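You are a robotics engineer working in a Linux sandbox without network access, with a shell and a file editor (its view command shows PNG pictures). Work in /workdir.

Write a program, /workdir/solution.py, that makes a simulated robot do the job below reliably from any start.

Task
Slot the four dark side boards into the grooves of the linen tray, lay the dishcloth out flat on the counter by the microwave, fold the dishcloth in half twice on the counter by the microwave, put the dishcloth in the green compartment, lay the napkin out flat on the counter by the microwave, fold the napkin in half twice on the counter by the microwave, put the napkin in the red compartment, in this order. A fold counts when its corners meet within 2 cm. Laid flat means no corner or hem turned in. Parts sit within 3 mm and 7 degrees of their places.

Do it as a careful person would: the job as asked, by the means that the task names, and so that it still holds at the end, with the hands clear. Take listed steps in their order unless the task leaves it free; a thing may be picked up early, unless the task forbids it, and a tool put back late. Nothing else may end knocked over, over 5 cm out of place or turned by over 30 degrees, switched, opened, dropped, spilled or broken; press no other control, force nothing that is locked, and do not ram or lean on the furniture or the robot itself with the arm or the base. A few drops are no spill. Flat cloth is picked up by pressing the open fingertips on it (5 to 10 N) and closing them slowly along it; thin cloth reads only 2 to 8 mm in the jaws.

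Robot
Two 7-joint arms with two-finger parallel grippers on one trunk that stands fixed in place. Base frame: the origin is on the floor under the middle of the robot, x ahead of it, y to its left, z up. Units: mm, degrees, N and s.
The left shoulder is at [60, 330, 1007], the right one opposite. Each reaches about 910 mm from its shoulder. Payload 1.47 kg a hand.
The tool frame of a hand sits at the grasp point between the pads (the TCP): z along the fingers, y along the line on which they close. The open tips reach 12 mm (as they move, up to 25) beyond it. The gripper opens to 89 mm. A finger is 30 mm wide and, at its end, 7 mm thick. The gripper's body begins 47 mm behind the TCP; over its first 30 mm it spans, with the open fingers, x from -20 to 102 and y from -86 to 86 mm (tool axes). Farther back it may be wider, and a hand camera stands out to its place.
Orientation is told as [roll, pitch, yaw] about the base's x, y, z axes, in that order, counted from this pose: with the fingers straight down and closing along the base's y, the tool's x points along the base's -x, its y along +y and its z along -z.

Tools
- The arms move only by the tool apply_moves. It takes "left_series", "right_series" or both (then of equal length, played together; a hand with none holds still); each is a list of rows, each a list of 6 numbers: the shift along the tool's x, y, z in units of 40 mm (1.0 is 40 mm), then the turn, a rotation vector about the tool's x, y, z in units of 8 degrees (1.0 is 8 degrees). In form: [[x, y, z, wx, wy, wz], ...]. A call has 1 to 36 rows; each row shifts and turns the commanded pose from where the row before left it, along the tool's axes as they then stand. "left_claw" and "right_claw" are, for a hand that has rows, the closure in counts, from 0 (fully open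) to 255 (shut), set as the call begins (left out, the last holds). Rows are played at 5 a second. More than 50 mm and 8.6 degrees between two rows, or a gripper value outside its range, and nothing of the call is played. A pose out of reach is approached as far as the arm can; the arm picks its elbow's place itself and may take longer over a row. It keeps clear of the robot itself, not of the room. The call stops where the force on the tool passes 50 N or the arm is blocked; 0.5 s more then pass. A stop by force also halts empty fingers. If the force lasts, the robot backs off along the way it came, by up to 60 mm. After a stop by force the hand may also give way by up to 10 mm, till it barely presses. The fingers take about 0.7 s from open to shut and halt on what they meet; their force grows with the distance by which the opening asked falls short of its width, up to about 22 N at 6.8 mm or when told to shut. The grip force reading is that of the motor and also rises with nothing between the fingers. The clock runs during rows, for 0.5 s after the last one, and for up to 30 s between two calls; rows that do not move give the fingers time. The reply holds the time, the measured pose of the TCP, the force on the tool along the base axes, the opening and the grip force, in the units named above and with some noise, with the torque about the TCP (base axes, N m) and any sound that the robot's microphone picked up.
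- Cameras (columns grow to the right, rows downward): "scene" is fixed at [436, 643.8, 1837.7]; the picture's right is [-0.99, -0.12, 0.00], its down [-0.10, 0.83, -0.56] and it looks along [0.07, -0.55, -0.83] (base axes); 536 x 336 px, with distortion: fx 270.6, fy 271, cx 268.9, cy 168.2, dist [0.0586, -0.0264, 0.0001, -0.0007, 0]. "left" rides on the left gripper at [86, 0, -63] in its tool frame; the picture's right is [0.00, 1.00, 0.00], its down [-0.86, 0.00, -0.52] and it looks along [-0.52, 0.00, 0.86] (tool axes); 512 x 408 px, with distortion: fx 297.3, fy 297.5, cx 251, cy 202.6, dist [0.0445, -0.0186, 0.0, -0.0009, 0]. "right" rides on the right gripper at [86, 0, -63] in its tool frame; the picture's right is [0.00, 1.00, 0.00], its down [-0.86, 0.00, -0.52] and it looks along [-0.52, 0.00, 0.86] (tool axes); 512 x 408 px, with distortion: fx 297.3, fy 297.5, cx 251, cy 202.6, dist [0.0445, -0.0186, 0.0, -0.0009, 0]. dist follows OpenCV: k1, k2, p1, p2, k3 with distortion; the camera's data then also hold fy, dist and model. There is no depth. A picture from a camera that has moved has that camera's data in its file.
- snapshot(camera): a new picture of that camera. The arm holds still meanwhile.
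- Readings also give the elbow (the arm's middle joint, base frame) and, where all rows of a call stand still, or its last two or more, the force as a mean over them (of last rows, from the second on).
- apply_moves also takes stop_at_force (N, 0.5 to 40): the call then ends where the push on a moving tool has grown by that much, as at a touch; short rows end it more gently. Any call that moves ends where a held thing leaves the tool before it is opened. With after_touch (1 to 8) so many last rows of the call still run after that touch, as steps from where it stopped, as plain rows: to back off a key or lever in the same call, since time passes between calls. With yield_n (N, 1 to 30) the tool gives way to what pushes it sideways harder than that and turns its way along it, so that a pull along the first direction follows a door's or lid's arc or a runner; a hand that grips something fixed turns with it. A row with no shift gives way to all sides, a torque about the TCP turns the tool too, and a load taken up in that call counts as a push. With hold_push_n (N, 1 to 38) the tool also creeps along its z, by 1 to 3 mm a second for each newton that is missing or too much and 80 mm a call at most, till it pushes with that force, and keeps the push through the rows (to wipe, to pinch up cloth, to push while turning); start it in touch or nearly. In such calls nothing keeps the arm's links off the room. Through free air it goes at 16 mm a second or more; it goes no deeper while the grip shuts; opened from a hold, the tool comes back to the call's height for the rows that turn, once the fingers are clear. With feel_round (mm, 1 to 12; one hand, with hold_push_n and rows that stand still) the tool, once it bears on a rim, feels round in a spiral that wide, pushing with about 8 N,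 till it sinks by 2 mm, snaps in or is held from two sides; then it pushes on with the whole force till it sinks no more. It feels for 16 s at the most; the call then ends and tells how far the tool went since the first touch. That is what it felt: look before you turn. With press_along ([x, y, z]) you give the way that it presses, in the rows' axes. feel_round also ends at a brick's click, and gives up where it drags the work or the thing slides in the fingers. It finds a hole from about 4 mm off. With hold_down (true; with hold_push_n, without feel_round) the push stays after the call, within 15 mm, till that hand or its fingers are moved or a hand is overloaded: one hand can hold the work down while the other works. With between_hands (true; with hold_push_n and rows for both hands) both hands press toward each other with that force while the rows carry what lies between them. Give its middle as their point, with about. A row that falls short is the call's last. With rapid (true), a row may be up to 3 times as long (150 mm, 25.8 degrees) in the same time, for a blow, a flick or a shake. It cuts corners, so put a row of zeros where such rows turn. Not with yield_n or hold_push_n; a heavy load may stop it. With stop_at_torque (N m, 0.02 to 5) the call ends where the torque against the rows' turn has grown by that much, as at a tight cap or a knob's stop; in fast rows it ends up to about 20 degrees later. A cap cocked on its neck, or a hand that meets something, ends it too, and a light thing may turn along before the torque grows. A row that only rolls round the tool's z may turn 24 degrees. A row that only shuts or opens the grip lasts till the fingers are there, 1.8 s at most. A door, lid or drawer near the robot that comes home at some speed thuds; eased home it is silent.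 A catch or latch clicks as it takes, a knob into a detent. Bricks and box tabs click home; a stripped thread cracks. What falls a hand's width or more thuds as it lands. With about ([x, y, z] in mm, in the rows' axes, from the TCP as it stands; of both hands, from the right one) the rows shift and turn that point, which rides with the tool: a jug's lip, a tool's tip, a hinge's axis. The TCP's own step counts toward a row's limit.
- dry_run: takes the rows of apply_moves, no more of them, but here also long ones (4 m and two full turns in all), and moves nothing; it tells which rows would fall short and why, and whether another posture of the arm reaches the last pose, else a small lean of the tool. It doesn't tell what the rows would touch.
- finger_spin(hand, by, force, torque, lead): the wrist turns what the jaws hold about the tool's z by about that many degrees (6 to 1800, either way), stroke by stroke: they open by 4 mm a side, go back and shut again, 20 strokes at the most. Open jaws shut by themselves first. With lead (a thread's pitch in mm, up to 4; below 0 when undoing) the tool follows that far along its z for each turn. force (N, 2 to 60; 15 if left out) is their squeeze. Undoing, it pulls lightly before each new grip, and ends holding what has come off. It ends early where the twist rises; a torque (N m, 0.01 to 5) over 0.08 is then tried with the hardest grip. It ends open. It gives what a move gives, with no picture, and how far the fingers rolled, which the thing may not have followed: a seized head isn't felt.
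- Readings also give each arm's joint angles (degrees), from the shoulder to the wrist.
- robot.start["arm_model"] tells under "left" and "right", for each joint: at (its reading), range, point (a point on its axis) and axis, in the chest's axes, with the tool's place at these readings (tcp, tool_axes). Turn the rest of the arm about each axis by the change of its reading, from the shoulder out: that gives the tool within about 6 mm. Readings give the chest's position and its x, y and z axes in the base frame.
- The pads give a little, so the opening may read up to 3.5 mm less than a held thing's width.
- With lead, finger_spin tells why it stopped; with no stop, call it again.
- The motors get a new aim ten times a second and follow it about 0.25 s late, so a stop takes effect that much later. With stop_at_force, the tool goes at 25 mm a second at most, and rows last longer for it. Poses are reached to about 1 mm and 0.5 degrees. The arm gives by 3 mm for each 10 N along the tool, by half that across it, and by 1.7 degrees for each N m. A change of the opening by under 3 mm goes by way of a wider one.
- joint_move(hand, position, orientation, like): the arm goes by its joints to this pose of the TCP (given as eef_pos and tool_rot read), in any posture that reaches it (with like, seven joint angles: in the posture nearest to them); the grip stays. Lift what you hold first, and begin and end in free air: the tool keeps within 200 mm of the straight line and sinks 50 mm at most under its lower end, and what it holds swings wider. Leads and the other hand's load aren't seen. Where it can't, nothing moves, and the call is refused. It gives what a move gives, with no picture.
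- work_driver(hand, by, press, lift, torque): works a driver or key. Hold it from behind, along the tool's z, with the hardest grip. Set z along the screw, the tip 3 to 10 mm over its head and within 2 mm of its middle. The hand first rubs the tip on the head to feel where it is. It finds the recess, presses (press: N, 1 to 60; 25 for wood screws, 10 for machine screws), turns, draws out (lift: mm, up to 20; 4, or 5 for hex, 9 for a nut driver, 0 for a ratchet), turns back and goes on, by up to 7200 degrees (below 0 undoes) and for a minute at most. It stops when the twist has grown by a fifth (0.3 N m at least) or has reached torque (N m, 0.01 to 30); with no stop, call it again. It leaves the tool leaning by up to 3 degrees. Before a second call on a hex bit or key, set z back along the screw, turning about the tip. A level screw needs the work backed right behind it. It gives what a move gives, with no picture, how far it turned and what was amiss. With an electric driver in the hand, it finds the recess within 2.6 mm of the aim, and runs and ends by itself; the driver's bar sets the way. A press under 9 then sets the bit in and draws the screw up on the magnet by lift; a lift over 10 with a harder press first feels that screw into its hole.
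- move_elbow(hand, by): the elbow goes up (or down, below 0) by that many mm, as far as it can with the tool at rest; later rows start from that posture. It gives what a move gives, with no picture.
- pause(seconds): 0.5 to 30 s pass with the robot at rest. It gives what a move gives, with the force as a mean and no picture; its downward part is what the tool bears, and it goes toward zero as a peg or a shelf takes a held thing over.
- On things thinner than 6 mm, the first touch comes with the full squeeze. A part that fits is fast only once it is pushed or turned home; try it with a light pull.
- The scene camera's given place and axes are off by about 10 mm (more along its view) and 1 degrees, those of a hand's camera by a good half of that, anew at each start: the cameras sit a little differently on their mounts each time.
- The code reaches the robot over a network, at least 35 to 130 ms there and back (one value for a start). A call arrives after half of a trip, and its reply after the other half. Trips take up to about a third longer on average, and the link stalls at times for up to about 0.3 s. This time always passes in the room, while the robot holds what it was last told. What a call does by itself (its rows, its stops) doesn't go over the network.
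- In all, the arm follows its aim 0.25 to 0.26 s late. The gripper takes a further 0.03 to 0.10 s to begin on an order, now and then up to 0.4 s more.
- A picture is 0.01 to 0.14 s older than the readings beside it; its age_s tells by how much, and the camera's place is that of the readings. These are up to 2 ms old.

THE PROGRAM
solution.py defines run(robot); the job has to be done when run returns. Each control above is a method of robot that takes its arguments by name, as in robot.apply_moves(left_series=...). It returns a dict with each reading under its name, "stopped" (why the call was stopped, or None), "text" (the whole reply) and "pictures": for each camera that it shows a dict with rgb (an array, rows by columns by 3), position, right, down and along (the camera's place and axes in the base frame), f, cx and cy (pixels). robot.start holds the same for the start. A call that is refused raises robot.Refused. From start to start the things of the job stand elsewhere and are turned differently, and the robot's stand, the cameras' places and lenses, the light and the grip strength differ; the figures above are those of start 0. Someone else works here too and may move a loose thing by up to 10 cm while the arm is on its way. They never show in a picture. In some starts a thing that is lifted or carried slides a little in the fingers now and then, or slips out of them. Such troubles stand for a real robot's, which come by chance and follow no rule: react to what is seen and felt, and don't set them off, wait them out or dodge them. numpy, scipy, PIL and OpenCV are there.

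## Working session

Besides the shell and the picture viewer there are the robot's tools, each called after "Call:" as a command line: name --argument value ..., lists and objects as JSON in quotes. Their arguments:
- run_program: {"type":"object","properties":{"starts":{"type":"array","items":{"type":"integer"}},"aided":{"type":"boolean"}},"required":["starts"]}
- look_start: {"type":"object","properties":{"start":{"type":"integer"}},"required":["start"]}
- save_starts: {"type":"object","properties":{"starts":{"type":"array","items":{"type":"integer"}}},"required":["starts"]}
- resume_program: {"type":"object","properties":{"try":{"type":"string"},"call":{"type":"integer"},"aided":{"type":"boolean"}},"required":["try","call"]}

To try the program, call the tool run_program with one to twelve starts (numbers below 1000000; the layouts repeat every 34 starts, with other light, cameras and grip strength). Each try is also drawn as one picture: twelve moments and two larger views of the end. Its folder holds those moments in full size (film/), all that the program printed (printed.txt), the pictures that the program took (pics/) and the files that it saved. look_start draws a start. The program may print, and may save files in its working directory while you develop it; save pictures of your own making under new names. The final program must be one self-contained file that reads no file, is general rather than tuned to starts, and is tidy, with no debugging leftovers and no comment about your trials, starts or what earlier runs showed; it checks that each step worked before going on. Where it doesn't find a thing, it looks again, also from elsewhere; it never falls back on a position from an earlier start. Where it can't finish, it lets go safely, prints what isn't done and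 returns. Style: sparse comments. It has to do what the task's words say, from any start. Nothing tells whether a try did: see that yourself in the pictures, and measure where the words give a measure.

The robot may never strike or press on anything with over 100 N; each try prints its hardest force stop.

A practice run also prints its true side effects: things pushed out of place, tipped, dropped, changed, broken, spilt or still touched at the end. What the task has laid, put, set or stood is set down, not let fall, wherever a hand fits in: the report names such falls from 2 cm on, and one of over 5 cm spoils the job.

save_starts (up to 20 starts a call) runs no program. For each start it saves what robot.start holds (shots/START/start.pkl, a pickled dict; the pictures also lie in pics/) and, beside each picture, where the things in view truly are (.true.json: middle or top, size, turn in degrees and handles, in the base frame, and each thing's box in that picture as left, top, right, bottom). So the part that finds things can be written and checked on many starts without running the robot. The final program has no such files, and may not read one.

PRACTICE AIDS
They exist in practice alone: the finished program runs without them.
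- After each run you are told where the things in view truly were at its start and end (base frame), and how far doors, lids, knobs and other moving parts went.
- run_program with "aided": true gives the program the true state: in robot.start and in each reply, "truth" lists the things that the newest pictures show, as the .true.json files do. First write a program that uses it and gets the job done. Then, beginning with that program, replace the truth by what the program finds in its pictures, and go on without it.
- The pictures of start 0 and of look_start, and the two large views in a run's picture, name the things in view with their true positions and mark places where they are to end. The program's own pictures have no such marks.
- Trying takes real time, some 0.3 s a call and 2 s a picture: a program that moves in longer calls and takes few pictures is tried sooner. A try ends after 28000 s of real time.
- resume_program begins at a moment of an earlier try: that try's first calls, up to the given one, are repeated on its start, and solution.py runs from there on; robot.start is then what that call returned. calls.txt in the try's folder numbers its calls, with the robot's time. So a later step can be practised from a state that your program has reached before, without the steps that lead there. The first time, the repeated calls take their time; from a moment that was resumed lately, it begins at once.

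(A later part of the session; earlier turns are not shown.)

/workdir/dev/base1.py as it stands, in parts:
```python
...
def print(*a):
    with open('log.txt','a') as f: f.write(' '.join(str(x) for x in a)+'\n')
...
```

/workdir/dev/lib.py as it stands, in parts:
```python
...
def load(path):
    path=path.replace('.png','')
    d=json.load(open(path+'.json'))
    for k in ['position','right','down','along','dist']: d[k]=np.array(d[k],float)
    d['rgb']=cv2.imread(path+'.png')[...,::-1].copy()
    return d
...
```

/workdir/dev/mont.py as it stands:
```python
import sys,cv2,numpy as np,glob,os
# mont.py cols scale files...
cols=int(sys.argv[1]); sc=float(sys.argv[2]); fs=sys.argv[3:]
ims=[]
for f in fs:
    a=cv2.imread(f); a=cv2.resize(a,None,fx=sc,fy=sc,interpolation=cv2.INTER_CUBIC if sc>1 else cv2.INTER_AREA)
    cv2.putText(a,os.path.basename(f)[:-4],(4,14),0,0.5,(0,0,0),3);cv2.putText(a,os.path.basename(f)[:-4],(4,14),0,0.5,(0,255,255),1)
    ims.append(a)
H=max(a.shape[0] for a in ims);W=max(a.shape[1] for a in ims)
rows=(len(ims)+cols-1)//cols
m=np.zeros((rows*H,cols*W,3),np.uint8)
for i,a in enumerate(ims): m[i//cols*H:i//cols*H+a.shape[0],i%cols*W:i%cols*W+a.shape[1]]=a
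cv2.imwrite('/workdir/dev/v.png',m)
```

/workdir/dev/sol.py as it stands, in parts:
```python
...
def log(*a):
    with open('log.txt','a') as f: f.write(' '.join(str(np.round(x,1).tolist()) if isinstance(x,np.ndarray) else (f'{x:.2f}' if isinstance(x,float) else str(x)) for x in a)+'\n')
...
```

```bash
cd /workdir; cat dev/pk.py dev/crop.py dev/tiles.py dev/story.py dev/lg.sh; ls runs | tail -12; ls runs/043_start56
```

```text
import sys,cv2,numpy as np
# pk.py run cols scale start#tile ... (packet region; F for final)
run=sys.argv[1]; cols=int(sys.argv[2]); sc=float(sys.argv[3]); ims=[]
for k in sys.argv[4:]:
    s,n=k.split('#'); a=cv2.imread(f'/workdir/runs/{run}_start{s}/tile{int(n.strip("F")):02d}.jpg')
    a=cv2.resize(a[50:550],(250,250),interpolation=cv2.INTER_AREA) if 'F' in n else a[325:575,250:500]
    a=cv2.resize(a,None,fx=sc,fy=sc,interpolation=cv2.INTER_CUBIC); cv2.putText(a,k,(2,14),0,0.5,(255,0,255),1); ims.append(a)
while len(ims)%cols: ims.append(np.zeros_like(ims[0]))
cv2.imwrite('/workdir/dev/v.png',np.vstack([np.hstack(ims[i:i+cols]) for i in range(0,len(ims),cols)]))
import sys,cv2,numpy as np
# crop.py run cols scale start#tile ...
run=sys.argv[1]; cols=int(sys.argv[2]); sc=float(sys.argv[3]); ims=[]
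for k in sys.argv[4:]:
    s,n=k.split('#'); a=cv2.imread(f'/workdir/runs/{run}_start{s}/tile{int(n):02d}.jpg')[190:560,95:465]
    a=cv2.resize(a,None,fx=sc,fy=sc,interpolation=cv2.INTER_CUBIC); cv2.putText(a,k,(2,14),0,0.5,(0,0,0),1); ims.append(a)
while len(ims)%cols: ims.append(np.zeros_like(ims[0]))
cv2.imwrite('/workdir/dev/v.png',np.vstack([np.hstack(ims[i:i+cols]) for i in range(0,len(ims),cols)]))
import sys,glob,cv2,numpy as np
# tiles.py run starts(comma) [scale] [cols] [first:last]
run=sys.argv[1]; sc=float(sys.argv[3]) if len(sys.argv)>3 else 0.36; cols=int(sys.argv[4]) if len(sys.argv)>4 else 10
lo,hi=(map(int,sys.argv[5].split(':')) if len(sys.argv)>5 else (1,999))
rows=[]
for s in sys.argv[2].split(','):
    ims=[]
    for f in sorted(glob.glob(f'/workdir/runs/{run}_start{s}/tile*.jpg'),key=lambda f:int(f.split('tile')[-1][:-4]))[lo-1:hi]:
        a=cv2.imread(f)[30:570]; a=cv2.resize(a,(int(500*sc),int(540*sc)),interpolation=cv2.INTER_AREA)
        cv2.putText(a,s+'#'+f.split('tile')[-1][:-4],(2,a.shape[0]-4),0,0.4,(0,255,255),1); ims.append(a)
    while len(ims)%cols: ims.append(np.zeros_like(ims[0]))
    rows+=[np.hstack(ims[i:i+cols]) for i in range(0,len(ims),cols)]
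cv2.imwrite('/workdir/dev/v.png',np.vstack(rows))
import sys,glob,re
# story.py run [starts]
for d in sorted(glob.glob(f'/workdir/runs/{sys.argv[1]}_start*'),key=lambda d:int(d.split('start')[-1])):
    s=d.split('start')[-1]
    if len(sys.argv)>2 and s not in sys.argv[2].split(','): continue
    o=[]
    for l in open(d+'/log.txt'):
        w=l.split()
        if not w: continue
        if l.startswith(('see#','final#')):
            m=re.search(r'\]\] ([0-9.]+) \d+ ?(GAP.*)?',l); o.append(('#' if l[0]=='s' else 'FINAL#')+w[0].split('#')[1]+':'+((m.group(2) or m.group(1)[2:]).replace('GAP','G').replace(' ','/') if m else ''))
        elif w[0]=='do': o.append(w[1][0].upper()+('' if w[1]!='spread' else '+' if not l.strip().endswith(('-1.0]','-1]')) else '-'))
        elif w[0] in('MISHAP','FAIL','NOTE'): o.append('['+l.strip()[len(w[0])+1:][:46]+']')
        elif w[0]=='STOP': o.append('[STOP]')
        elif w[0]=='SHORT': o.append('[short '+l.split('] ')[1][0]+']')
        elif w[0]=='close': o.append('c'+w[1])
        elif 'Failure:' in l or 'Error' in l or 'Refused' in l: o.append('['+l.strip().split('Failure: ')[-1][:70]+']')
    print(s+':',' '.join(o))
#!/bin/bash
# lg.sh start [width]
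cat $(ls -d /workdir/runs/*_start$1* | grep -E "_start$1(\$|[^0-9])" | tail -1)/log.txt | sed -E 's/ rt [0-9]+ \[[^]]*\]//; s/ q \[.*//; s/  +/ /g' | cut -c1-${2:-150}
042_start3
042_start33
042_start5
042_start9
043_start34
043_start35
043_start37
043_start39
043_start43
043_start48
043_start56
043_start67
cal.pkl
calls.txt
film
film.png
k001.pkl
k002.pkl
k003.pkl
k004.pkl
k005.pkl
k006.pkl
k007.pkl
k008.pkl
k009.pkl
k010.pkl
k011.pkl
k012.pkl
k013.pkl
k014.pkl
k015.pkl
k016.pkl
k017.pkl
k018.pkl
k019.pkl
k020.pkl
k021.pkl
k022.pkl
k023.pkl
k024.pkl
k025.pkl
k026.pkl
k027.pkl
k028.pkl
k029.pkl
log.txt
pics
printed.txt
solution.py
tile01.jpg
tile02.jpg
tile03.jpg
tile04.jpg
tile05.jpg
tile06.jpg
tile07.jpg
tile08.jpg
tile09.jpg
tile10.jpg
tile11.jpg
tile12.jpg
tile13.jpg
tile14.jpg
tile15.jpg
tile16.jpg
tile17.jpg
tile18.jpg
tile19.jpg
tile20.jpg
tile21.jpg
w01.jpg
w02.jpg
w03.jpg
w04.jpg
w05.jpg
w06.jpg
w07.jpg
w08.jpg
```

```bash
cd /workdir; python3 dev/story.py 043; for s in 34 35 37 43 48 56 67; do echo == $s; grep -E "hem|  w |mid|GAP|MISHAP|STOP" runs/043_start$s/log.txt | cut -c1-200; done | head -120
```

```text
34: #1:26 D #2:71 D #3:80 S- #4:97 I #5:99 I #6:99 #7:G2/11/13 #9:G4/14 #10:G4/16 FINAL#11:G4/18 #12:20 D #13:28 D #14:32 S+ #15:38 S- #16:44 D #17:44 D #18:46 D #19:46 D #20:46 D #21:45 S- #22:49 D #23:48 S+ [short r] [short r] #24:41 D #25:44 D [it could not be laid flat and folded]
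35: #1:26 D [short l] #2:59 D #3:74 S- S- #4:95 I #5:99 I #6:98 S+ #7:61 S- #8:97 I #9:98 I #10:99 #11:G2/12/13 #13:G4/13 #14:G4/25 FINAL#15:G4/15 #16:20 D #17:27 D #18:36 S- #19:94 I #20:96 I #21:97 [the pinch came up empty] #22:94 #23:G2/17/45 #25:G4/37 #26:G4/38 FINAL#27:G4/54
37: #1:26 D #2:59 D #3:55 D #4:77 S- S+ D #5:81 S- D #6:82 S- #7:98 I #8:99 I #9:99 #10:G2/5/10 #12:G4/13 #13:G4/16 FINAL#14:G4/17 #15:20 D [the pinch came up empty] #16:21 D #17:29 S+ #18:35 S- #19:44 D #20:46 D #21:46 S- #22:52 D #23:54 S- #24:96 I #25:97 I #26:97 #27:G2/5/18 #29:30 D [it could not be laid flat and folded]
39: #1:26 D #2:59 D #3:63 D #4:82 S- #5:96 I #6:99 I #7:99 S+ S- #8:97 I #9:95 I #10:97 I #11:99 S+ S+ #12:55 D #13:61 D #14:55 S+ [it could not be laid flat and folded]
43: #1:26 D #2:70 D #3:79 S- #4:97 I #5:98 I #6:98 #7:G2/4/13 #9:G4/12 #10:G4/17 FINAL#11:G4/12 #12:20 D #13:28 D #14:32 D #15:49 S- #16:96 I #17:97 I #18:98 #19:G2/12/13 #21:G4/24 #22:G4/31 FINAL#23:G4/50
48: #1:26 D #2:59 D #3:62 D #4:82 S- #5:97 I #6:00 I #7:00 #8:G2/11/18 #10:G4/19 #11:G4/26 [STOP] [stopped in row 30 (right hand): the force on t] #12:G4/59 D #13:G4/60 D #14:G4/64 D #15:G4/64 D #16:G4/61 D [it could not be laid flat and folded]
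56: #1:26 D #2:71 S- #3:98 I #4:99 I #5:00 #6:G2/9/14 #8:G4/13 #9:G4/21 FINAL#10:G4/64 #11:20 D #12:28 D #13:32 S- #14:95 I #15:96 I #16:96 #17:G2/9/16 #19:G4/84 #20:G4/83 FINAL#21:G4/86
67: #1:26 D #2:59 D #3:76 S- S- D #4:79 S+ D #5:83 S- S- D #6:82 D #7:83 D #8:83 S- #9:93 I #10:97 I #11:98 #12:G2/8/12 #14:G4/72 #15:G4/73 FINAL#16:G4/71 #17:20 D #18:28 S+ #19:34 S- #20:43 D #21:44 D #22:46 D #23:46 S- #24:93 I #25:98 I #26:98 I #27:97 #28:G2/14/31 #30:G4/32 #31:G4/34 #32:G4/34 FINAL#33:G4/30
== 34
see#7 t 139.30 39596 [[631, 217, 911], [344, 217, 912], [342, 230, 910], [625, 227, 913]] 0.49 926 GAP2 11 13
  hem -103.00 24.83 7.00
  w shut [[629, 217, 911], [346, 218, 917], [342, 233, 917], [623, 227, 913]] 2.80 [0.2, -0.2, 2.5] [338.0, 158.0, 935.0, 279.0, 43.0, 23.0]
  mid l [385.0, 237.0] [-8.0, 2.0] [[386, 234, 921], [392, 237, 918]]
  mid r [384.0, 96.0] [-9.0, -139.0] []
  w laid [[386, 234, 921], [401, 229, 924], [396, 241, 922], [391, 237, 917]] 2.50 [-0.1, -1.0, 0.4] [389.0, 169.0, 948.0, 279.0, 46.0, 22.0]
see#9 t 170.50 19426 [[386, 234, 920], [398, 230, 918], [398, 242, 916], [391, 237, 917]] 0.27 931 GAP4 14
  hem -98.00 -23.00 -36.00
see#10 t 176.90 18636 [[332, 231, 909], [345, 227, 916], [345, 239, 916], [338, 234, 909]] 0.26 931 GAP4 16
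  hem -100.00 23.00 18.00
  w shut [[337, 232, 929], [348, 227, 923], [346, 240, 924], [340, 233, 919]] 4.50 [0.7, 0.1, 4.4] [338.0, 159.0, 937.0, 279.0, 43.0, 22.0]
  w laid [[455, -175, 964], [465, -180, 954], [466, -168, 954], [459, -174, 948]] 4.50 [-0.3, 0.8, -0.2] [449.0, -246.0, 976.0, 275.0, 31.0, 14.0]
final#11 t 205.70 [-1.0, -12.0] [[443, -173, 936], [458, -178, 935], [461, -168, 934], [451, -173, 932]] 0.27 949 GAP4 18
== 35
see#11 t 217.70 37895 [[620, 226, 927], [616, 218, 917], [337, 210, 900], [338, 222, 903]] 0.51 927 GAP2 12 13
  hem -112.00 21.83 8.00
  w shut [[620, 225, 927], [616, 218, 917], [338, 211, 919], [337, 219, 914]] 2.80 [0.4, 0.4, -0.1] [339.0, 147.0, 936.0, 278.0, 43.0, 22.0]
  mid l [381.0, 233.0] [-11.0, -2.0] [[382, 234, 911], [390, 230, 915]]
  mid r [379.0, 95.0] [-13.0, -140.0] []
  w laid [[381, 235, 911], [387, 230, 914], [387, 228, 931], [387, 233, 923]] 2.80 [-0.4, 0.3, 0.0] [384.0, 164.0, 946.0, 278.0, 46.0, 21.0]
see#13 t 248.90 18388 [[380, 235, 911], [386, 230, 913], [383, 227, 921], [387, 237, 914]] 0.27 937 GAP4 13
  hem -103.00 -19.00 -32.00
see#14 t 255.80 18322 [[343, 234, 891], [344, 230, 900], [334, 226, 914], [339, 237, 912]] 0.26 933 GAP4 25
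  hem -102.06 25.94 16.00
  w shut [[337, 233, 909], [341, 228, 913], [343, 227, 928], [345, 238, 919]] 4.30 [0.9, 0.2, 4.9] [339.0, 156.0, 937.0, 278.0, 43.0, 22.0]
  w laid [[454, -174, 936], [458, -176, 944], [465, -177, 959], [466, -168, 947]] 4.30 [0.1, -0.2, -0.3] [453.0, -247.0, 975.0, 275.0, 31.0, 14.0]
final#15 t 287.90 [4.0, -8.0] [[453, -171, 927], [454, -173, 929], [455, -176, 937], [463, -167, 928]] 0.27 951 GAP4 15
MISHAP the pinch came up empty
see#23 t 431.90 42451 [[641, 235, 911], [348, 247, 922], [336, 213, 894], [624, 232, 911]] 0.53 925 GAP2 17 45
  hem -86.00 23.33 7.84
  w shut [[641, 235, 911], [350, 248, 922], [343, 215, 926], [624, 232, 911]] 1.80 [1.0, 0.8, 4.9] [337.0, 173.0, 934.0, 278.0, 43.0, 22.0]
  mid l [380.0, 235.0] [-12.0, -0.0] [[378, 236, 911], [394, 219, 912]]
  mid r [374.0, 79.0] [-18.0, -156.0] []
  w laid [[378, 236, 911], [398, 238, 919], [386, 206, 936], [394, 219, 912]] 1.80 [-0.1, 0.0, 1.0] [380.0, 166.0, 945.0, 277.0, 46.0, 21.0]
see#25 t 464.20 21408 [[377, 236, 911], [397, 238, 922], [380, 205, 921], [392, 220, 912]] 0.27 938 GAP4 37
  hem -103.36 -14.00 -29.36
see#26 t 471.70 21246 [[340, 237, 902], [358, 238, 924], [339, 206, 915], [353, 220, 910]] 0.28 937 GAP4 38
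  hem -102.40 29.00 12.00
  w shut [[336, 236, 915], [356, 238, 923], [343, 206, 928], [350, 219, 911]] 3.60 [2.2, 0.9, 8.1] [337.0, 158.0, 936.0, 279.0, 44.0, 22.0]
  w laid [[443, 20, 948], [469, 24, 939], [462, -5, 965], [473, -21, 927]] 2.90 [-0.3, -0.7, 0.4] [456.0, -53.0, 974.0, 275.0, 26.0, 21.0]
final#27 t 502.10 [9.0, -13.0] [[430, 16, 931], [468, 24, 932], [451, -4, 949], [475, -15, 927]] 0.28 952 GAP4 54
== 37
see#10 t 198.20 39671 [[677, 273, 913], [390, 268, 913], [391, 278, 912], [674, 278, 914]] 0.52 924 GAP2 5 10
  hem -104.36 23.99 7.00
  w shut [[676, 273, 913], [394, 267, 916], [392, 279, 922], [673, 278, 914]] 2.60 [-0.5, 0.3, 2.8] [392.0, 208.0, 936.0, 279.0, 43.0, 22.0]
  mid l [439.0, 294.0] [-4.0, 9.0] [[441, 289, 919], [445, 294, 919]]
  mid r [433.0, 152.0] [-10.0, -133.0] []
  w laid [[441, 289, 919], [453, 289, 931], [449, 299, 936], [445, 294, 919]] 2.60 [0.0, -0.6, 0.0] [442.0, 228.0, 949.0, 277.0, 47.0, 21.0]
see#12 t 229.70 19074 [[439, 290, 914], [449, 290, 917], [449, 299, 917], [443, 294, 913]] 0.27 935 GAP4 13
  hem -90.00 -25.00 -36.84
see#13 t 236.70 18683 [[387, 284, 903], [393, 285, 915], [393, 294, 915], [389, 289, 904]] 0.25 934 GAP4 16
  hem -93.36 25.94 19.00
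  w shut [[388, 284, 922], [399, 288, 924], [397, 297, 924], [392, 291, 919]] 4.40 [1.3, -0.4, 2.3] [392.0, 220.0, 936.0, 278.0, 43.0, 22.0]
  w laid [[499, -130, 964], [512, -128, 961], [510, -119, 963], [504, -125, 958]] 4.40 [-0.8, -0.1, -0.7] [504.0, -196.0, 975.0, 275.0, 29.0, 19.0]
final#14 t 267.40 [-0.0, -7.0] [[489, -127, 929], [501, -126, 934], [502, -117, 934], [494, -123, 929]] 0.27 953 GAP4 17
MISHAP the pinch came up empty
see#27 t 522.80 37197 [[677, 280, 912], [391, 281, 891], [389, 286, 892], [668, 273, 926]] 0.49 926 GAP2 5 18
  hem -100.00 14.75 18.66
  w shut [[676, 280, 913], [394, 281, 888], [398, 267, 887], [666, 273, 926]] 2.20 [-0.2, -0.1, -0.4] [390.0, 213.0, 936.0, 278.0, 43.0, 22.0]
  mid l [397.0, 237.0] [-46.0, -48.0] [[381, 210, 888], [441, 267, 911]]
  mid r [402.0, 144.0] [-41.0, -141.0] []
  w laid [[381, 210, 888], [507, 219, 914], [474, 251, 912], [440, 267, 911]] 2.20 [-0.9, -0.2, -0.4] [442.0, 216.0, 948.0, 279.0, 46.0, 22.0]
== 43
see#7 t 138.30 40063 [[625, 220, 911], [342, 218, 914], [344, 231, 913], [624, 224, 913]] 0.52 924 GAP2 4 13
  hem -102.02 24.97 6.00
  w shut [[625, 220, 911], [347, 218, 920], [347, 231, 919], [624, 224, 913]] 2.50 [-0.3, 0.7, -0.7] [340.0, 158.0, 936.0, 278.0, 43.0, 22.0]
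  mid l [392.0, 241.0] [0.0, 6.0] [[396, 241, 923], [395, 240, 921]]
  mid r [387.0, 101.0] [-5.0, -134.0] []
  w laid [[396, 241, 923], [406, 230, 930], [405, 241, 927], [395, 240, 921]] 2.50 [0.0, 0.0, -0.1] [396.0, 171.0, 950.0, 277.0, 47.0, 21.0]
see#9 t 169.70 19624 [[396, 241, 924], [403, 231, 921], [405, 242, 918], [396, 240, 922]] 0.26 928 GAP4 12
  hem -96.00 -27.00 -42.00
see#10 t 176.80 19030 [[337, 237, 912], [346, 227, 922], [348, 239, 920], [338, 235, 909]] 0.26 929 GAP4 17
  hem -99.00 22.00 14.00
  w shut [[339, 238, 919], [347, 228, 922], [348, 239, 921], [339, 237, 916]] 4.30 [-0.3, 0.0, 3.5] [339.0, 161.0, 935.0, 279.0, 43.0, 22.0]
  w laid [[456, -171, 954], [462, -181, 953], [464, -170, 951], [456, -173, 948]] 4.30 [-0.1, -0.3, 0.1] [450.0, -246.0, 976.0, 275.0, 31.0, 14.0]
final#11 t 207.10 [1.0, -9.0] [[450, -170, 941], [456, -180, 937], [460, -170, 935], [451, -173, 937]] 0.27 946 GAP4 12
see#19 t 344.10 41149 [[635, 236, 915], [344, 226, 923], [341, 222, 911], [635, 224, 915]] 0.49 935 GAP2 12 13
  hem -102.79 22.88 11.00
  w shut [[634, 236, 915], [347, 227, 928], [341, 224, 915], [634, 224, 916]] 2.30 [-0.3, -0.7, 0.1] [339.0, 158.0, 938.0, 279.0, 43.0, 22.0]
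  mid l [396.0, 233.0] [4.0, -1.0] [[394, 235, 911], [399, 232, 912]]
  mid r [396.0, 94.0] [4.0, -141.0] []
  w laid [[393, 235, 911], [413, 233, 940], [405, 229, 929], [399, 232, 912]] 2.30 [-0.7, 2.0, -1.5] [400.0, 164.0, 953.0, 279.0, 46.0, 22.0]
see#21 t 375.20 20408 [[393, 235, 911], [409, 232, 929], [402, 229, 918], [396, 233, 912]] 0.27 929 GAP4 24
  hem -108.00 -33.00 -43.00
see#22 t 382.30 19849 [[341, 233, 896], [348, 231, 927], [342, 227, 916], [342, 230, 899]] 0.26 927 GAP4 31
  hem -106.00 24.84 17.15
  w shut [[334, 233, 917], [354, 230, 937], [345, 229, 926], [337, 230, 918]] 3.10 [0.3, 0.2, 1.4] [338.0, 156.0, 938.0, 278.0, 43.0, 22.0]
  w laid [[430, 6, 948], [474, 22, 970], [461, 20, 966], [451, 8, 943]] 3.10 [0.2, 1.0, 0.3] [453.0, -54.0, 980.0, 275.0, 27.0, 21.0]
final#23 t 411.50 [1.0, -4.0] [[424, 1, 928], [460, 23, 955], [448, 17, 946], [451, 7, 927]] 0.25 955 GAP4 50
== 48
see#8 t 151.30 39643 [[574, 162, 913], [291, 161, 914], [293, 178, 908], [576, 173, 911]] 0.53 925 GAP2 11 18
  hem -105.00 21.98 5.56
  w shut [[574, 162, 913], [295, 161, 919], [294, 180, 914], [576, 173, 911]] 2.50 [-0.3, 0.5, 0.3] [288.0, 106.0, 936.0, 278.0, 43.0, 22.0]
  mid l [341.0, 180.0] [0.0, -4.0] [[345, 179, 918], [340, 179, 920]]
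  mid r [338.0, 39.0] [-3.0, -145.0] []
  w laid [[343, 179, 916], [352, 168, 929], [352, 185, 924], [339, 180, 917]] 2.50 [0.2, -0.4, 0.5] [344.0, 114.0, 952.0, 277.0, 46.0, 21.0]
see#10 t 182.00 19478 [[343, 179, 915], [349, 169, 924], [353, 187, 919], [337, 180, 915]] 0.27 930 GAP4 19
  hem -102.00 -28.00 -40.00
see#11 t 189.10 18512 [[294, 181, 898], [290, 170, 918], [296, 187, 912], [289, 180, 894]] 0.26 930 GAP4 26
  hem -101.00 22.00 18.00
  w shut [[279, 172, 914], [290, 169, 927], [292, 187, 922], [285, 180, 893]] 5.00 [0.4, -0.2, 1.3] [288.0, 110.0, 937.0, 278.0, 43.0, 22.0]
STOP 210.30 stopped in row 30 (right hand): the force on the tool passed its limit at 50 N (the readings are from after the stop); the commanded pose is now the measured one
MISHAP stopped in row 30 (right hand): the force on the tool passed its limit at 50 N (the readings are from after the stop); the commanded pose is now the measured one
see#12 t 223.20 19906 [[360, 242, 911], [376, 231, 919], [406, 243, 911], [400, 198, 911]] 0.27 936 GAP4 59
see#13 t 240.40 19780 [[420, 139, 911], [440, 143, 921], [451, 170, 911], [480, 146, 911]] 0.26 937 GAP4 60
see#14 t 259.30 19250 [[371, 207, 911], [388, 208, 921], [403, 220, 911], [419, 164, 911]] 0.26 937 GAP4 64
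see#15 t 274.80 18846 [[462, 348, 911], [492, 364, 920], [508, 381, 911], [523, 328, 911]] 0.25 940 GAP4 64
see#16 t 294.50 19324 [[456, 190, 911], [483, 202, 920], [495, 218, 911], [517, 180, 911]] 0.26 938 GAP4 61
== 56
see#6 t 127.20 39049 [[629, 219, 911], [343, 217, 914], [342, 231, 912], [624, 227, 912]] 0.50 925 GAP2 9 14
  hem -103.00 23.00 7.00
  w shut [[629, 219, 911], [347, 219, 919], [343, 233, 920], [624, 227, 912]] 2.60 [0.3, 0.4, 2.6] [341.0, 156.0, 936.0, 279.0, 43.0, 23.0]
  mid l [388.0, 235.0] [-4.0, 1.0] [[391, 234, 922], [394, 235, 919]]
  mid r [388.0, 95.0] [-4.0, -139.0] []
  w laid [[391, 234, 921], [402, 228, 926], [398, 240, 925], [394, 235, 919]] 2.60 [0.7, -0.1, -0.6] [394.0, 166.0, 948.0, 279.0, 46.0, 23.0]
see#8 t 158.40 18903 [[390, 234, 918], [398, 228, 918], [399, 241, 916], [393, 235, 916]] 0.27 933 GAP4 13
  hem -98.00 -28.06 -39.00
see#9 t 165.40 18224 [[338, 229, 892], [338, 223, 913], [339, 236, 912], [342, 229, 893]] 0.25 929 GAP4 21
  hem -102.00 27.00 22.00
```

```bash
cd /workdir; python3 dev/pk.py 043 6 0.95 34#9 35#13 37#12 43#9 48#10 56#8 34#11F 35#15F 37#14F 43#11F 56#10F 67#14 35#25 43#21 56#19 67#30 37#29 67#31 35#27F 43#23F 56#21F 67#33F 67#16F
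```

```text
(no output)
```

View /workdir/dev/v.png

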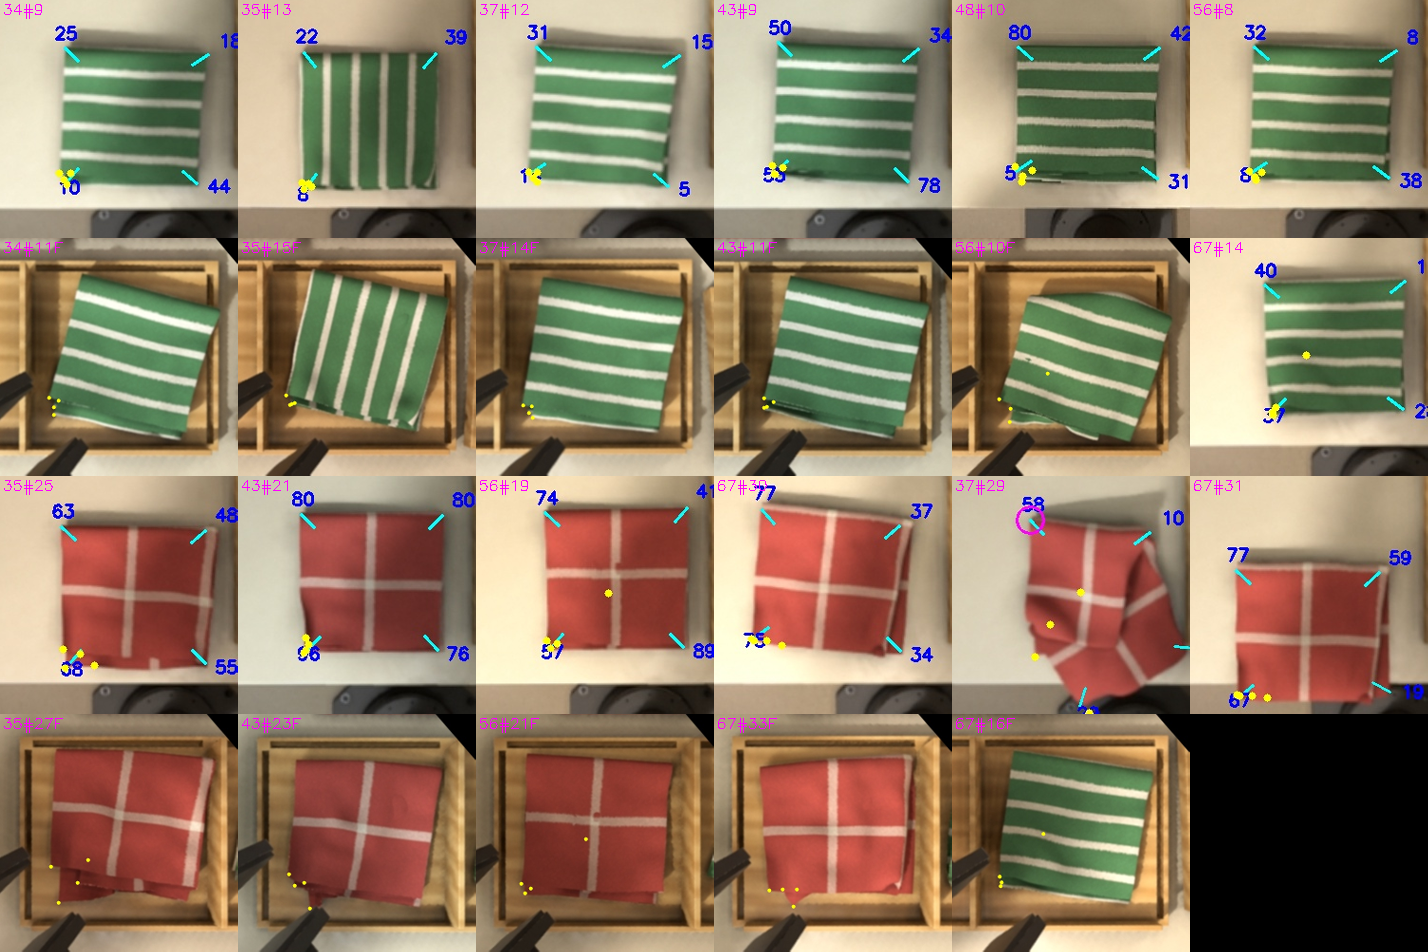

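```bash
cd /workdir; for s in 56 67; do echo == $s; grep -E "hem|  w |mid|GAP|MISHAP|STOP" runs/043_start$s/log.txt | cut -c1-170 | tail -n +8; done; cat runs/043_start56/printed.txt | head -30; python3 - <<'P'
import pickle
d=pickle.load(open('/workdir/runs/043_start56/k010.pkl','rb'))
print(d['truth'])
P
```

```text
== 56
  hem -98.00 -28.06 -39.00
see#9 t 165.40 18224 [[338, 229, 892], [338, 223, 913], [339, 236, 912], [342, 229, 893]] 0.25 929 GAP4 21
  hem -102.00 27.00 22.00
  w shut [[324, 218, 920], [340, 222, 932], [339, 236, 932], [331, 227, 911]] 4.10 [2.0, 1.0, 4.3] [340.0, 155.0, 936.0, 279.0, 44.0, 22.0]
  w laid [[442, -186, 952], [465, -181, 962], [468, -168, 959], [496, -221, 927]] 4.10 [-0.2, 1.0, -0.1] [457.0, -248.0, 974.0, 275.0, 31.0, 15.0]
final#10 t 194.90 [-4.0, -15.0] [[435, -179, 928], [449, -180, 933], [459, -168, 928], [486, -219, 927]] 0.26 950 GAP4 64
see#17 t 306.90 41760 [[338, 228, 908], [344, 219, 896], [632, 224, 912], [624, 223, 917]] 0.49 927 GAP2 9 16
  hem -107.00 24.93 12.00
  w shut [[340, 228, 915], [349, 207, 895], [632, 224, 912], [624, 223, 917]] 2.40 [-0.9, 0.2, 0.3] [339.0, 154.0, 935.0, 278.0, 43.0, 22.0]
  mid l [394.0, 225.0] [2.0, -9.0] [[398, 225, 921], [403, 218, 919]]
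  mid r [396.0, 84.0] [4.0, -150.0] []
  w laid [[405, 229, 924], [456, 164, 913], [398, 225, 921], [403, 218, 919]] 2.40 [0.0, -0.5, 0.5] [401.0, 154.0, 948.0, 280.0, 45.0, 23.0]
see#19 t 338.90 20759 [[406, 229, 922], [456, 164, 912], [398, 225, 922], [403, 218, 919]] 0.27 929 GAP4 84
  hem -112.00 -36.00 -47.64
see#20 t 346.10 20214 [[342, 230, 908], [394, 165, 912], [339, 225, 898], [342, 218, 900]] 0.26 927 GAP4 83
  hem -110.00 26.00 16.00
  w shut [[345, 232, 921], [395, 166, 912], [338, 225, 919], [344, 219, 918]] 3.40 [0.0, 0.2, 1.0] [338.0, 151.0, 936.0, 278.0, 43.0, 22.0]
  w laid [[460, 27, 961], [498, -40, 930], [451, 19, 961], [454, 14, 955]] 3.40 [-0.9, 0.2, -0.5] [453.0, -54.0, 977.0, 275.0, 27.0, 20.0]
final#21 t 374.20 [5.0, 1.0] [[450, 28, 937], [497, -40, 928], [440, 24, 937], [445, 18, 935]] 0.26 944 GAP4 86
== 67
  hem -119.00 -35.00 -41.46
see#15 t 255.10 17891 [[342, 331, 915], [401, 288, 917], [350, 329, 916], [345, 331, 914]] 0.25 934 GAP4 73
  hem -107.00 26.00 19.00
  w shut [[345, 334, 923], [400, 290, 915], [350, 336, 921], [348, 334, 919]] 4.80 [0.1, 0.8, 1.5] [340.0, 254.0, 935.0, 278.0, 43.0, 22.0]
  w laid [[456, -69, 955], [503, -112, 929], [457, -67, 954], [458, -69, 945]] 4.40 [0.3, 0.6, 0.4] [455.0, -149.0, 973.0, 275.0, 27.0, 21.0]
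final#16 t 284.60 [5.0, -2.0] [[447, -69, 938], [502, -114, 930], [457, -68, 935], [451, -70, 935]] 0.26 947 GAP4 71
see#28 t 498.40 40820 [[619, 335, 916], [328, 302, 912], [334, 291, 883], [613, 322, 913]] 0.49 935 GAP2 14 31
  hem -122.00 25.80 15.00
  w shut [[619, 335, 916], [331, 302, 931], [325, 282, 916], [613, 322, 913]] 2.00 [0.8, -0.7, -0.1] [340.0, 240.0, 935.0, 278.0, 43.0, 22.0]
  mid l [409.0, 364.0] [16.0, 29.0] [[410, 365, 911], [403, 333, 912]]
  mid r [392.0, 203.0] [-0.0, -132.0] []
  w laid [[410, 365, 911], [410, 357, 949], [409, 345, 939], [403, 333, 913]] 2.00 [0.7, -0.9, -0.3] [408.0, 294.0, 948.0, 273.0, 47.0, 18.0]
see#30 t 530.30 21207 [[409, 365, 911], [407, 362, 920], [407, 349, 911], [402, 333, 911]] 0.28 928 GAP4 32
  hem -77.00 -34.00 -43.00
see#31 t 537.30 20763 [[350, 355, 907], [349, 352, 924], [349, 339, 912], [346, 323, 906]] 0.27 930 GAP4 34
  hem -87.00 20.00 16.00
see#32 t 543.00 20657 [[350, 354, 897], [341, 351, 920], [343, 338, 908], [342, 322, 902]] 0.27 930 GAP4 34
  hem -86.57 25.00 23.00
  w shut [[345, 354, 907], [344, 352, 925], [345, 341, 916], [343, 320, 918]] 3.00 [1.1, 0.9, 4.4] [340.0, 276.0, 938.0, 279.0, 43.0, 22.0]
  w laid [[430, 88, 930], [452, 122, 959], [450, 110, 951], [451, 90, 950]] 3.00 [0.5, 0.6, -0.1] [453.0, 46.0, 976.0, 275.0, 26.0, 21.0]
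final#33 t 571.40 [3.0, -10.0] [[426, 93, 927], [443, 118, 933], [444, 104, 928], [444, 89, 938]] 0.27 948 GAP4 30
{'name': 'dishcloth', 'centre': [460.0, 166.0, 915.0], 'corners': [[534.0, 235.0, 914.0], [390.0, 234.0, 918.0], [387.0, 94.0, 911.0], [529.0, 91.0, 916.0]], 'top_z': 933.0, 'own_corners': [[390.0, 234.0, 918.0], [398.0, 228.0, 918.0], [399.0, 241.0, 916.0], [393.0, 235.0, 916.0]], 'lies_open': 0.27}
```

```bash
cd /workdir; python3 dev/crop.py 043 4 0.95 35#21 37#26 43#18 56#16 67#27 39#7 39#11 35#6; for k in 35:21 37:26 43:18 56:16 67:27 39:7 39:11 35:6; do s=${k%:*}; n=${k#*:}; grep -A3 "^see#$n " runs/043_start$s/log.txt | grep -E "^see|flat|ends" | cut -c1-150; done
```

```text
see#21 t 372.60 81818 [[401, 435, 911], [434, 146, 923], [720, 178, 912], [693, 450, 911]] 0.97 924 
  flat? 286 [283.0, 281.0] dent 4 [-1, 7, 3, 9]
  ends [[547.4, 446.0], [571.6, 163.1]]
see#26 t 483.40 80938 [[718, 465, 912], [735, 175, 911], [444, 158, 911], [444, 444, 926]] 0.97 926 
  flat? 284 [282.0, 285.0] dent 6 [6, 0, 0, -5]
  ends [[576.6, 449.4], [593.7, 174.8]]
see#18 t 308.70 81705 [[421, 385, 911], [404, 97, 923], [688, 77, 911], [715, 357, 911]] 0.98 923 
  flat? 286 [282.0, 284.0] dent 6 [0, 7, 9, 0]
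  ends [[566.6, 367.2], [542.2, 86.7]]
see#16 t 276.10 81774 [[408, 90, 911], [702, 87, 914], [703, 377, 911], [418, 375, 914]] 0.96 922 
  flat? 286 [284.0, 284.0] dent 8 [7, 3, 0, 2]
  ends [[554.1, 376.6], [553.4, 93.4]]
see#27 t 459.90 82111 [[394, 529, 920], [430, 240, 921], [716, 271, 915], [678, 559, 911]] 0.97 921 
  flat? 287 [288.0, 282.0] dent 5 [0, 6, 0, 1]
  ends [[538.6, 543.8], [567.3, 260.2]]
see#7 t 122.60 76405 [[676, 396, 915], [652, 125, 911], [370, 134, 911], [395, 415, 912]] 0.99 923 
  flat? 276 [264.0, 278.0] dent 3 [2, 1, 23, 3]
see#11 t 171.70 77379 [[696, 386, 918], [667, 134, 911], [391, 118, 911], [412, 399, 912]] 0.99 924 
  flat? 278 [264.0, 280.0] dent 5 [3, 0, 33, 1]
see#6 t 114.30 74699 [[745, 163, 920], [467, 148, 911], [447, 429, 911], [731, 439, 911]] 0.98 920 
  flat? 273 [277.0, 270.0] dent 23 [3, 7, 12, 2]
```

View /workdir/dev/v.png

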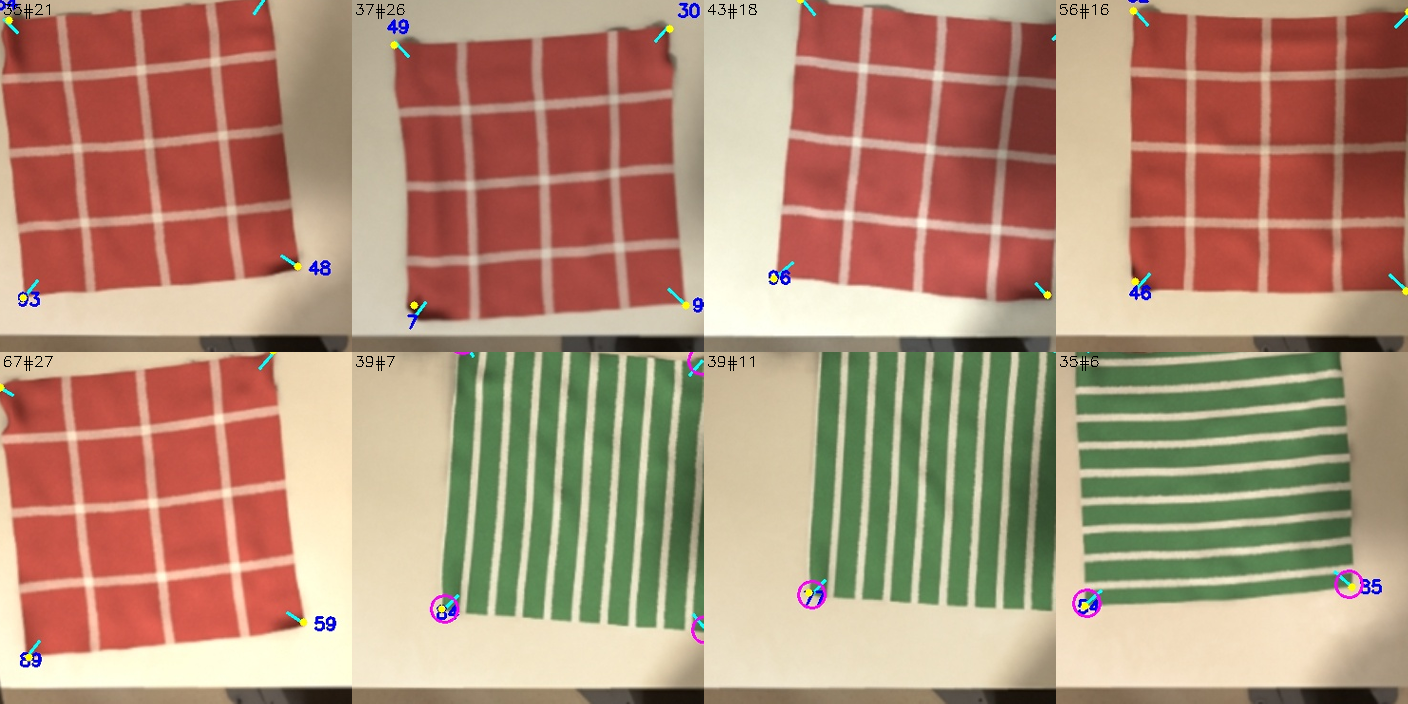

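```bash
cd /workdir; python3 dev/mont.py 4 0.62 runs/043_start39/tile07.jpg runs/043_start39/tile11.jpg runs/043_start35/tile06.jpg runs/043_start39/tile12.jpg; dev/lg.sh 39 130 | sed -n '/see#7 /,$p' | grep -v shut | head -40
```

```text
see#7 t 122.60 76405 [[676, 396, 915], [652, 125, 911], [370, 134, 911], [395, 415, 912]] 0.99 923 
 flat? 276 [264.0, 278.0] dent 3 [2, 1, 23, 3]
 do spread 0.85 [[395.0, 411.0], [374.0, 137.0], 1.0]
 do spread 0.52 [[678.0, 393.0], [656.0, 141.0], -1.0]
see#8 t 149.40 75159 [[617, 444, 918], [617, 176, 911], [347, 149, 911], [337, 431, 911]] 0.97 923 
 flat? 274 [262.0, 276.0] dent 12 [4, 5, 7, 3]
 do iron -7.32 [[623.0, 178.0], -65.0]
see#9 t 156.70 74921 [[689, 360, 919], [650, 131, 911], [376, 113, 911], [409, 393, 912]] 0.95 930 
 flat? 274 [260.0, 275.0] dent 6 [4, 13, 13, 3]
 do iron -13.02 [[374.0, 105.0], -135.0]
see#10 t 164.20 75633 [[689, 360, 919], [649, 128, 911], [373, 113, 911], [409, 393, 912]] 0.97 927 
 flat? 275 [262.0, 277.0] dent 6 [4, 12, 8, 3]
 do iron -3.25 [[689.0, 359.0], 66.0]
see#11 t 171.70 77379 [[696, 386, 918], [667, 134, 911], [391, 118, 911], [412, 399, 912]] 0.99 924 
 flat? 278 [264.0, 280.0] dent 5 [3, 0, 33, 1]
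 do spread 0.79 [[411.0, 395.0], [394.0, 120.0], 1.0]
 do spread 0.37 [[696.0, 383.0], [411.0, 395.0], 1.0]
untwisted [-61, -18, 44, 94, 12, 98, -16] r t 198.90 F [-0.6, 0.3, 0.0] w 88.20 0.00
see#12 t 198.90 42841 [[375, 171, 930], [348, 331, 919], [608, 280, 911], [612, 172, 911]] 0.55 951 
 do drag 0.04 [[636.0, 288.0], 1.0, 1.0]
see#13 t 215.70 46020 [[477, 179, 911], [359, 326, 919], [609, 421, 918], [684, 358, 911]] 0.61 939 
 do drag 0.26 [[476.0, 183.0], -1.0, -1.0]
see#14 t 231.60 40974 [[347, 195, 926], [348, 323, 922], [600, 347, 911], [617, 227, 911]] 0.55 941 
 do spread 0.43 [[607.0, 376.0], [339.0, 355.0], 1.0]
Traceback (most recent call last):
 File "solution.py", line 1306, in run
 try: trial(robot)
 ~~~~~^^^^^^^
 File "solution.py", line 1374, in trial
 c=Linen(w,colour); c.put_away(); final(c)
 ~~~~~~~~~~^^
 File "solution.py", line 1290, in put_away
 raise Failure("it could not be laid flat and folded")
<run_path>.Failure: it could not be laid flat and folded
```

View /workdir/dev/v.png

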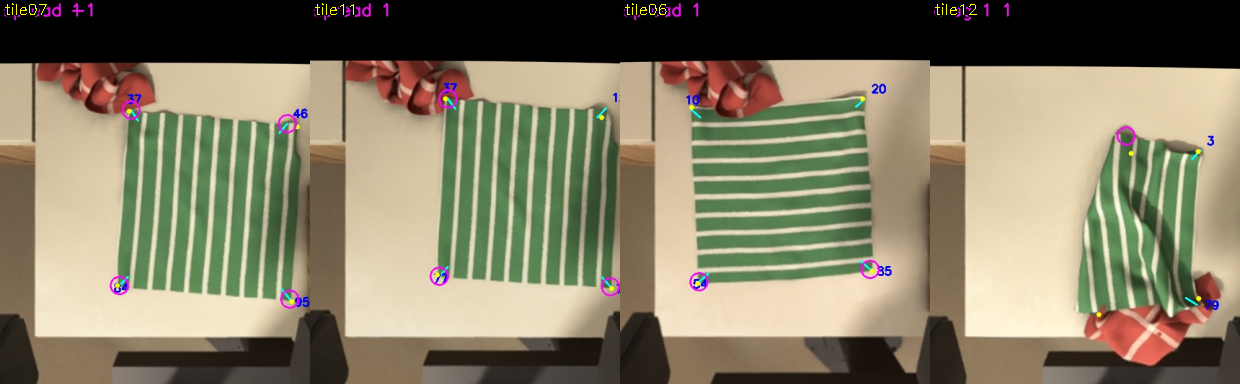

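```bash
cd /workdir; cat > dev/irons.py <<'P'
import sys,glob,re,ast,numpy as np
for d in sorted(glob.glob(f'/workdir/runs/{sys.argv[1]}_start*')):
    prev=None;act=None;o=[];z=[]
    for l in open(d+'/log.txt'):
        if l.startswith('calib'): z.append(float(l.split('] ')[1].split()[0]))
        if l.startswith('see#'):
            m=re.search(r'\[\[.*\]\]',l)
            if not m: continue
            c=np.array(ast.literal_eval(m.group(0)))
            if act=='iron': o.append(int(np.linalg.norm((c-prev)[:,:2],axis=1).min()))
            if act=='S-': o.append('far%d'%np.sort(c[:,0])[2:].mean())
            prev=c;act=None
        if l.startswith('  do'): act=l.split()[1]; act='S-' if act=='spread' and l.strip().endswith(('-1.0]','-1]')) else act
    print(d[-2:],round(np.mean(z)-16,1),o)
P
python3 dev/irons.py 043; grep calib runs/043_start39/log.txt runs/043_start35/log.txt
```

```text
34 909.8 ['far672', 28, 1, 'far661', 'far664']
35 909.3 ['far676', 6, 43, 'far668', 25, 32, 'far673', 0, 28]
37 909.9 ['far725', 50, 0, 'far719', 'far700', 'far726', 0, 0]
39 910.1 ['far618', 51, 0, 'far617', 46, 0, 6]
43 910.4 ['far674', 0, 0, 'far672', 24, 0]
48 911.4 ['far618', 32, 0]
56 910.2 ['far668', 27, 0, 'far678', 25, 0]
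67 910.0 ['far670', 33, 0, 'far668', 'far672', 29, 0, 52]
runs/043_start39/log.txt:calib left 11 [454.6, -95.1] 926.23 0.06 [6.1, -0.3, 2.6, -0.5, -0.2, 0.5] 0.15
runs/043_start39/log.txt:calib right 12 [454.3, -94.3] 926.05 0.13 [-4.9, -3.0, -1.4, 0.0, 0.2, -0.2] 0.16
runs/043_start35/log.txt:calib left 11 [504.2, -145.2] 925.34 -0.00 [-0.5, 0.3, 0.7, 0.2, 0.4, 0.1] 0.19
runs/043_start35/log.txt:calib right 12 [503.8, -144.1] 925.26 -0.04 [-3.0, 2.7, 4.3, 0.2, -0.2, -0.3] 0.19
```

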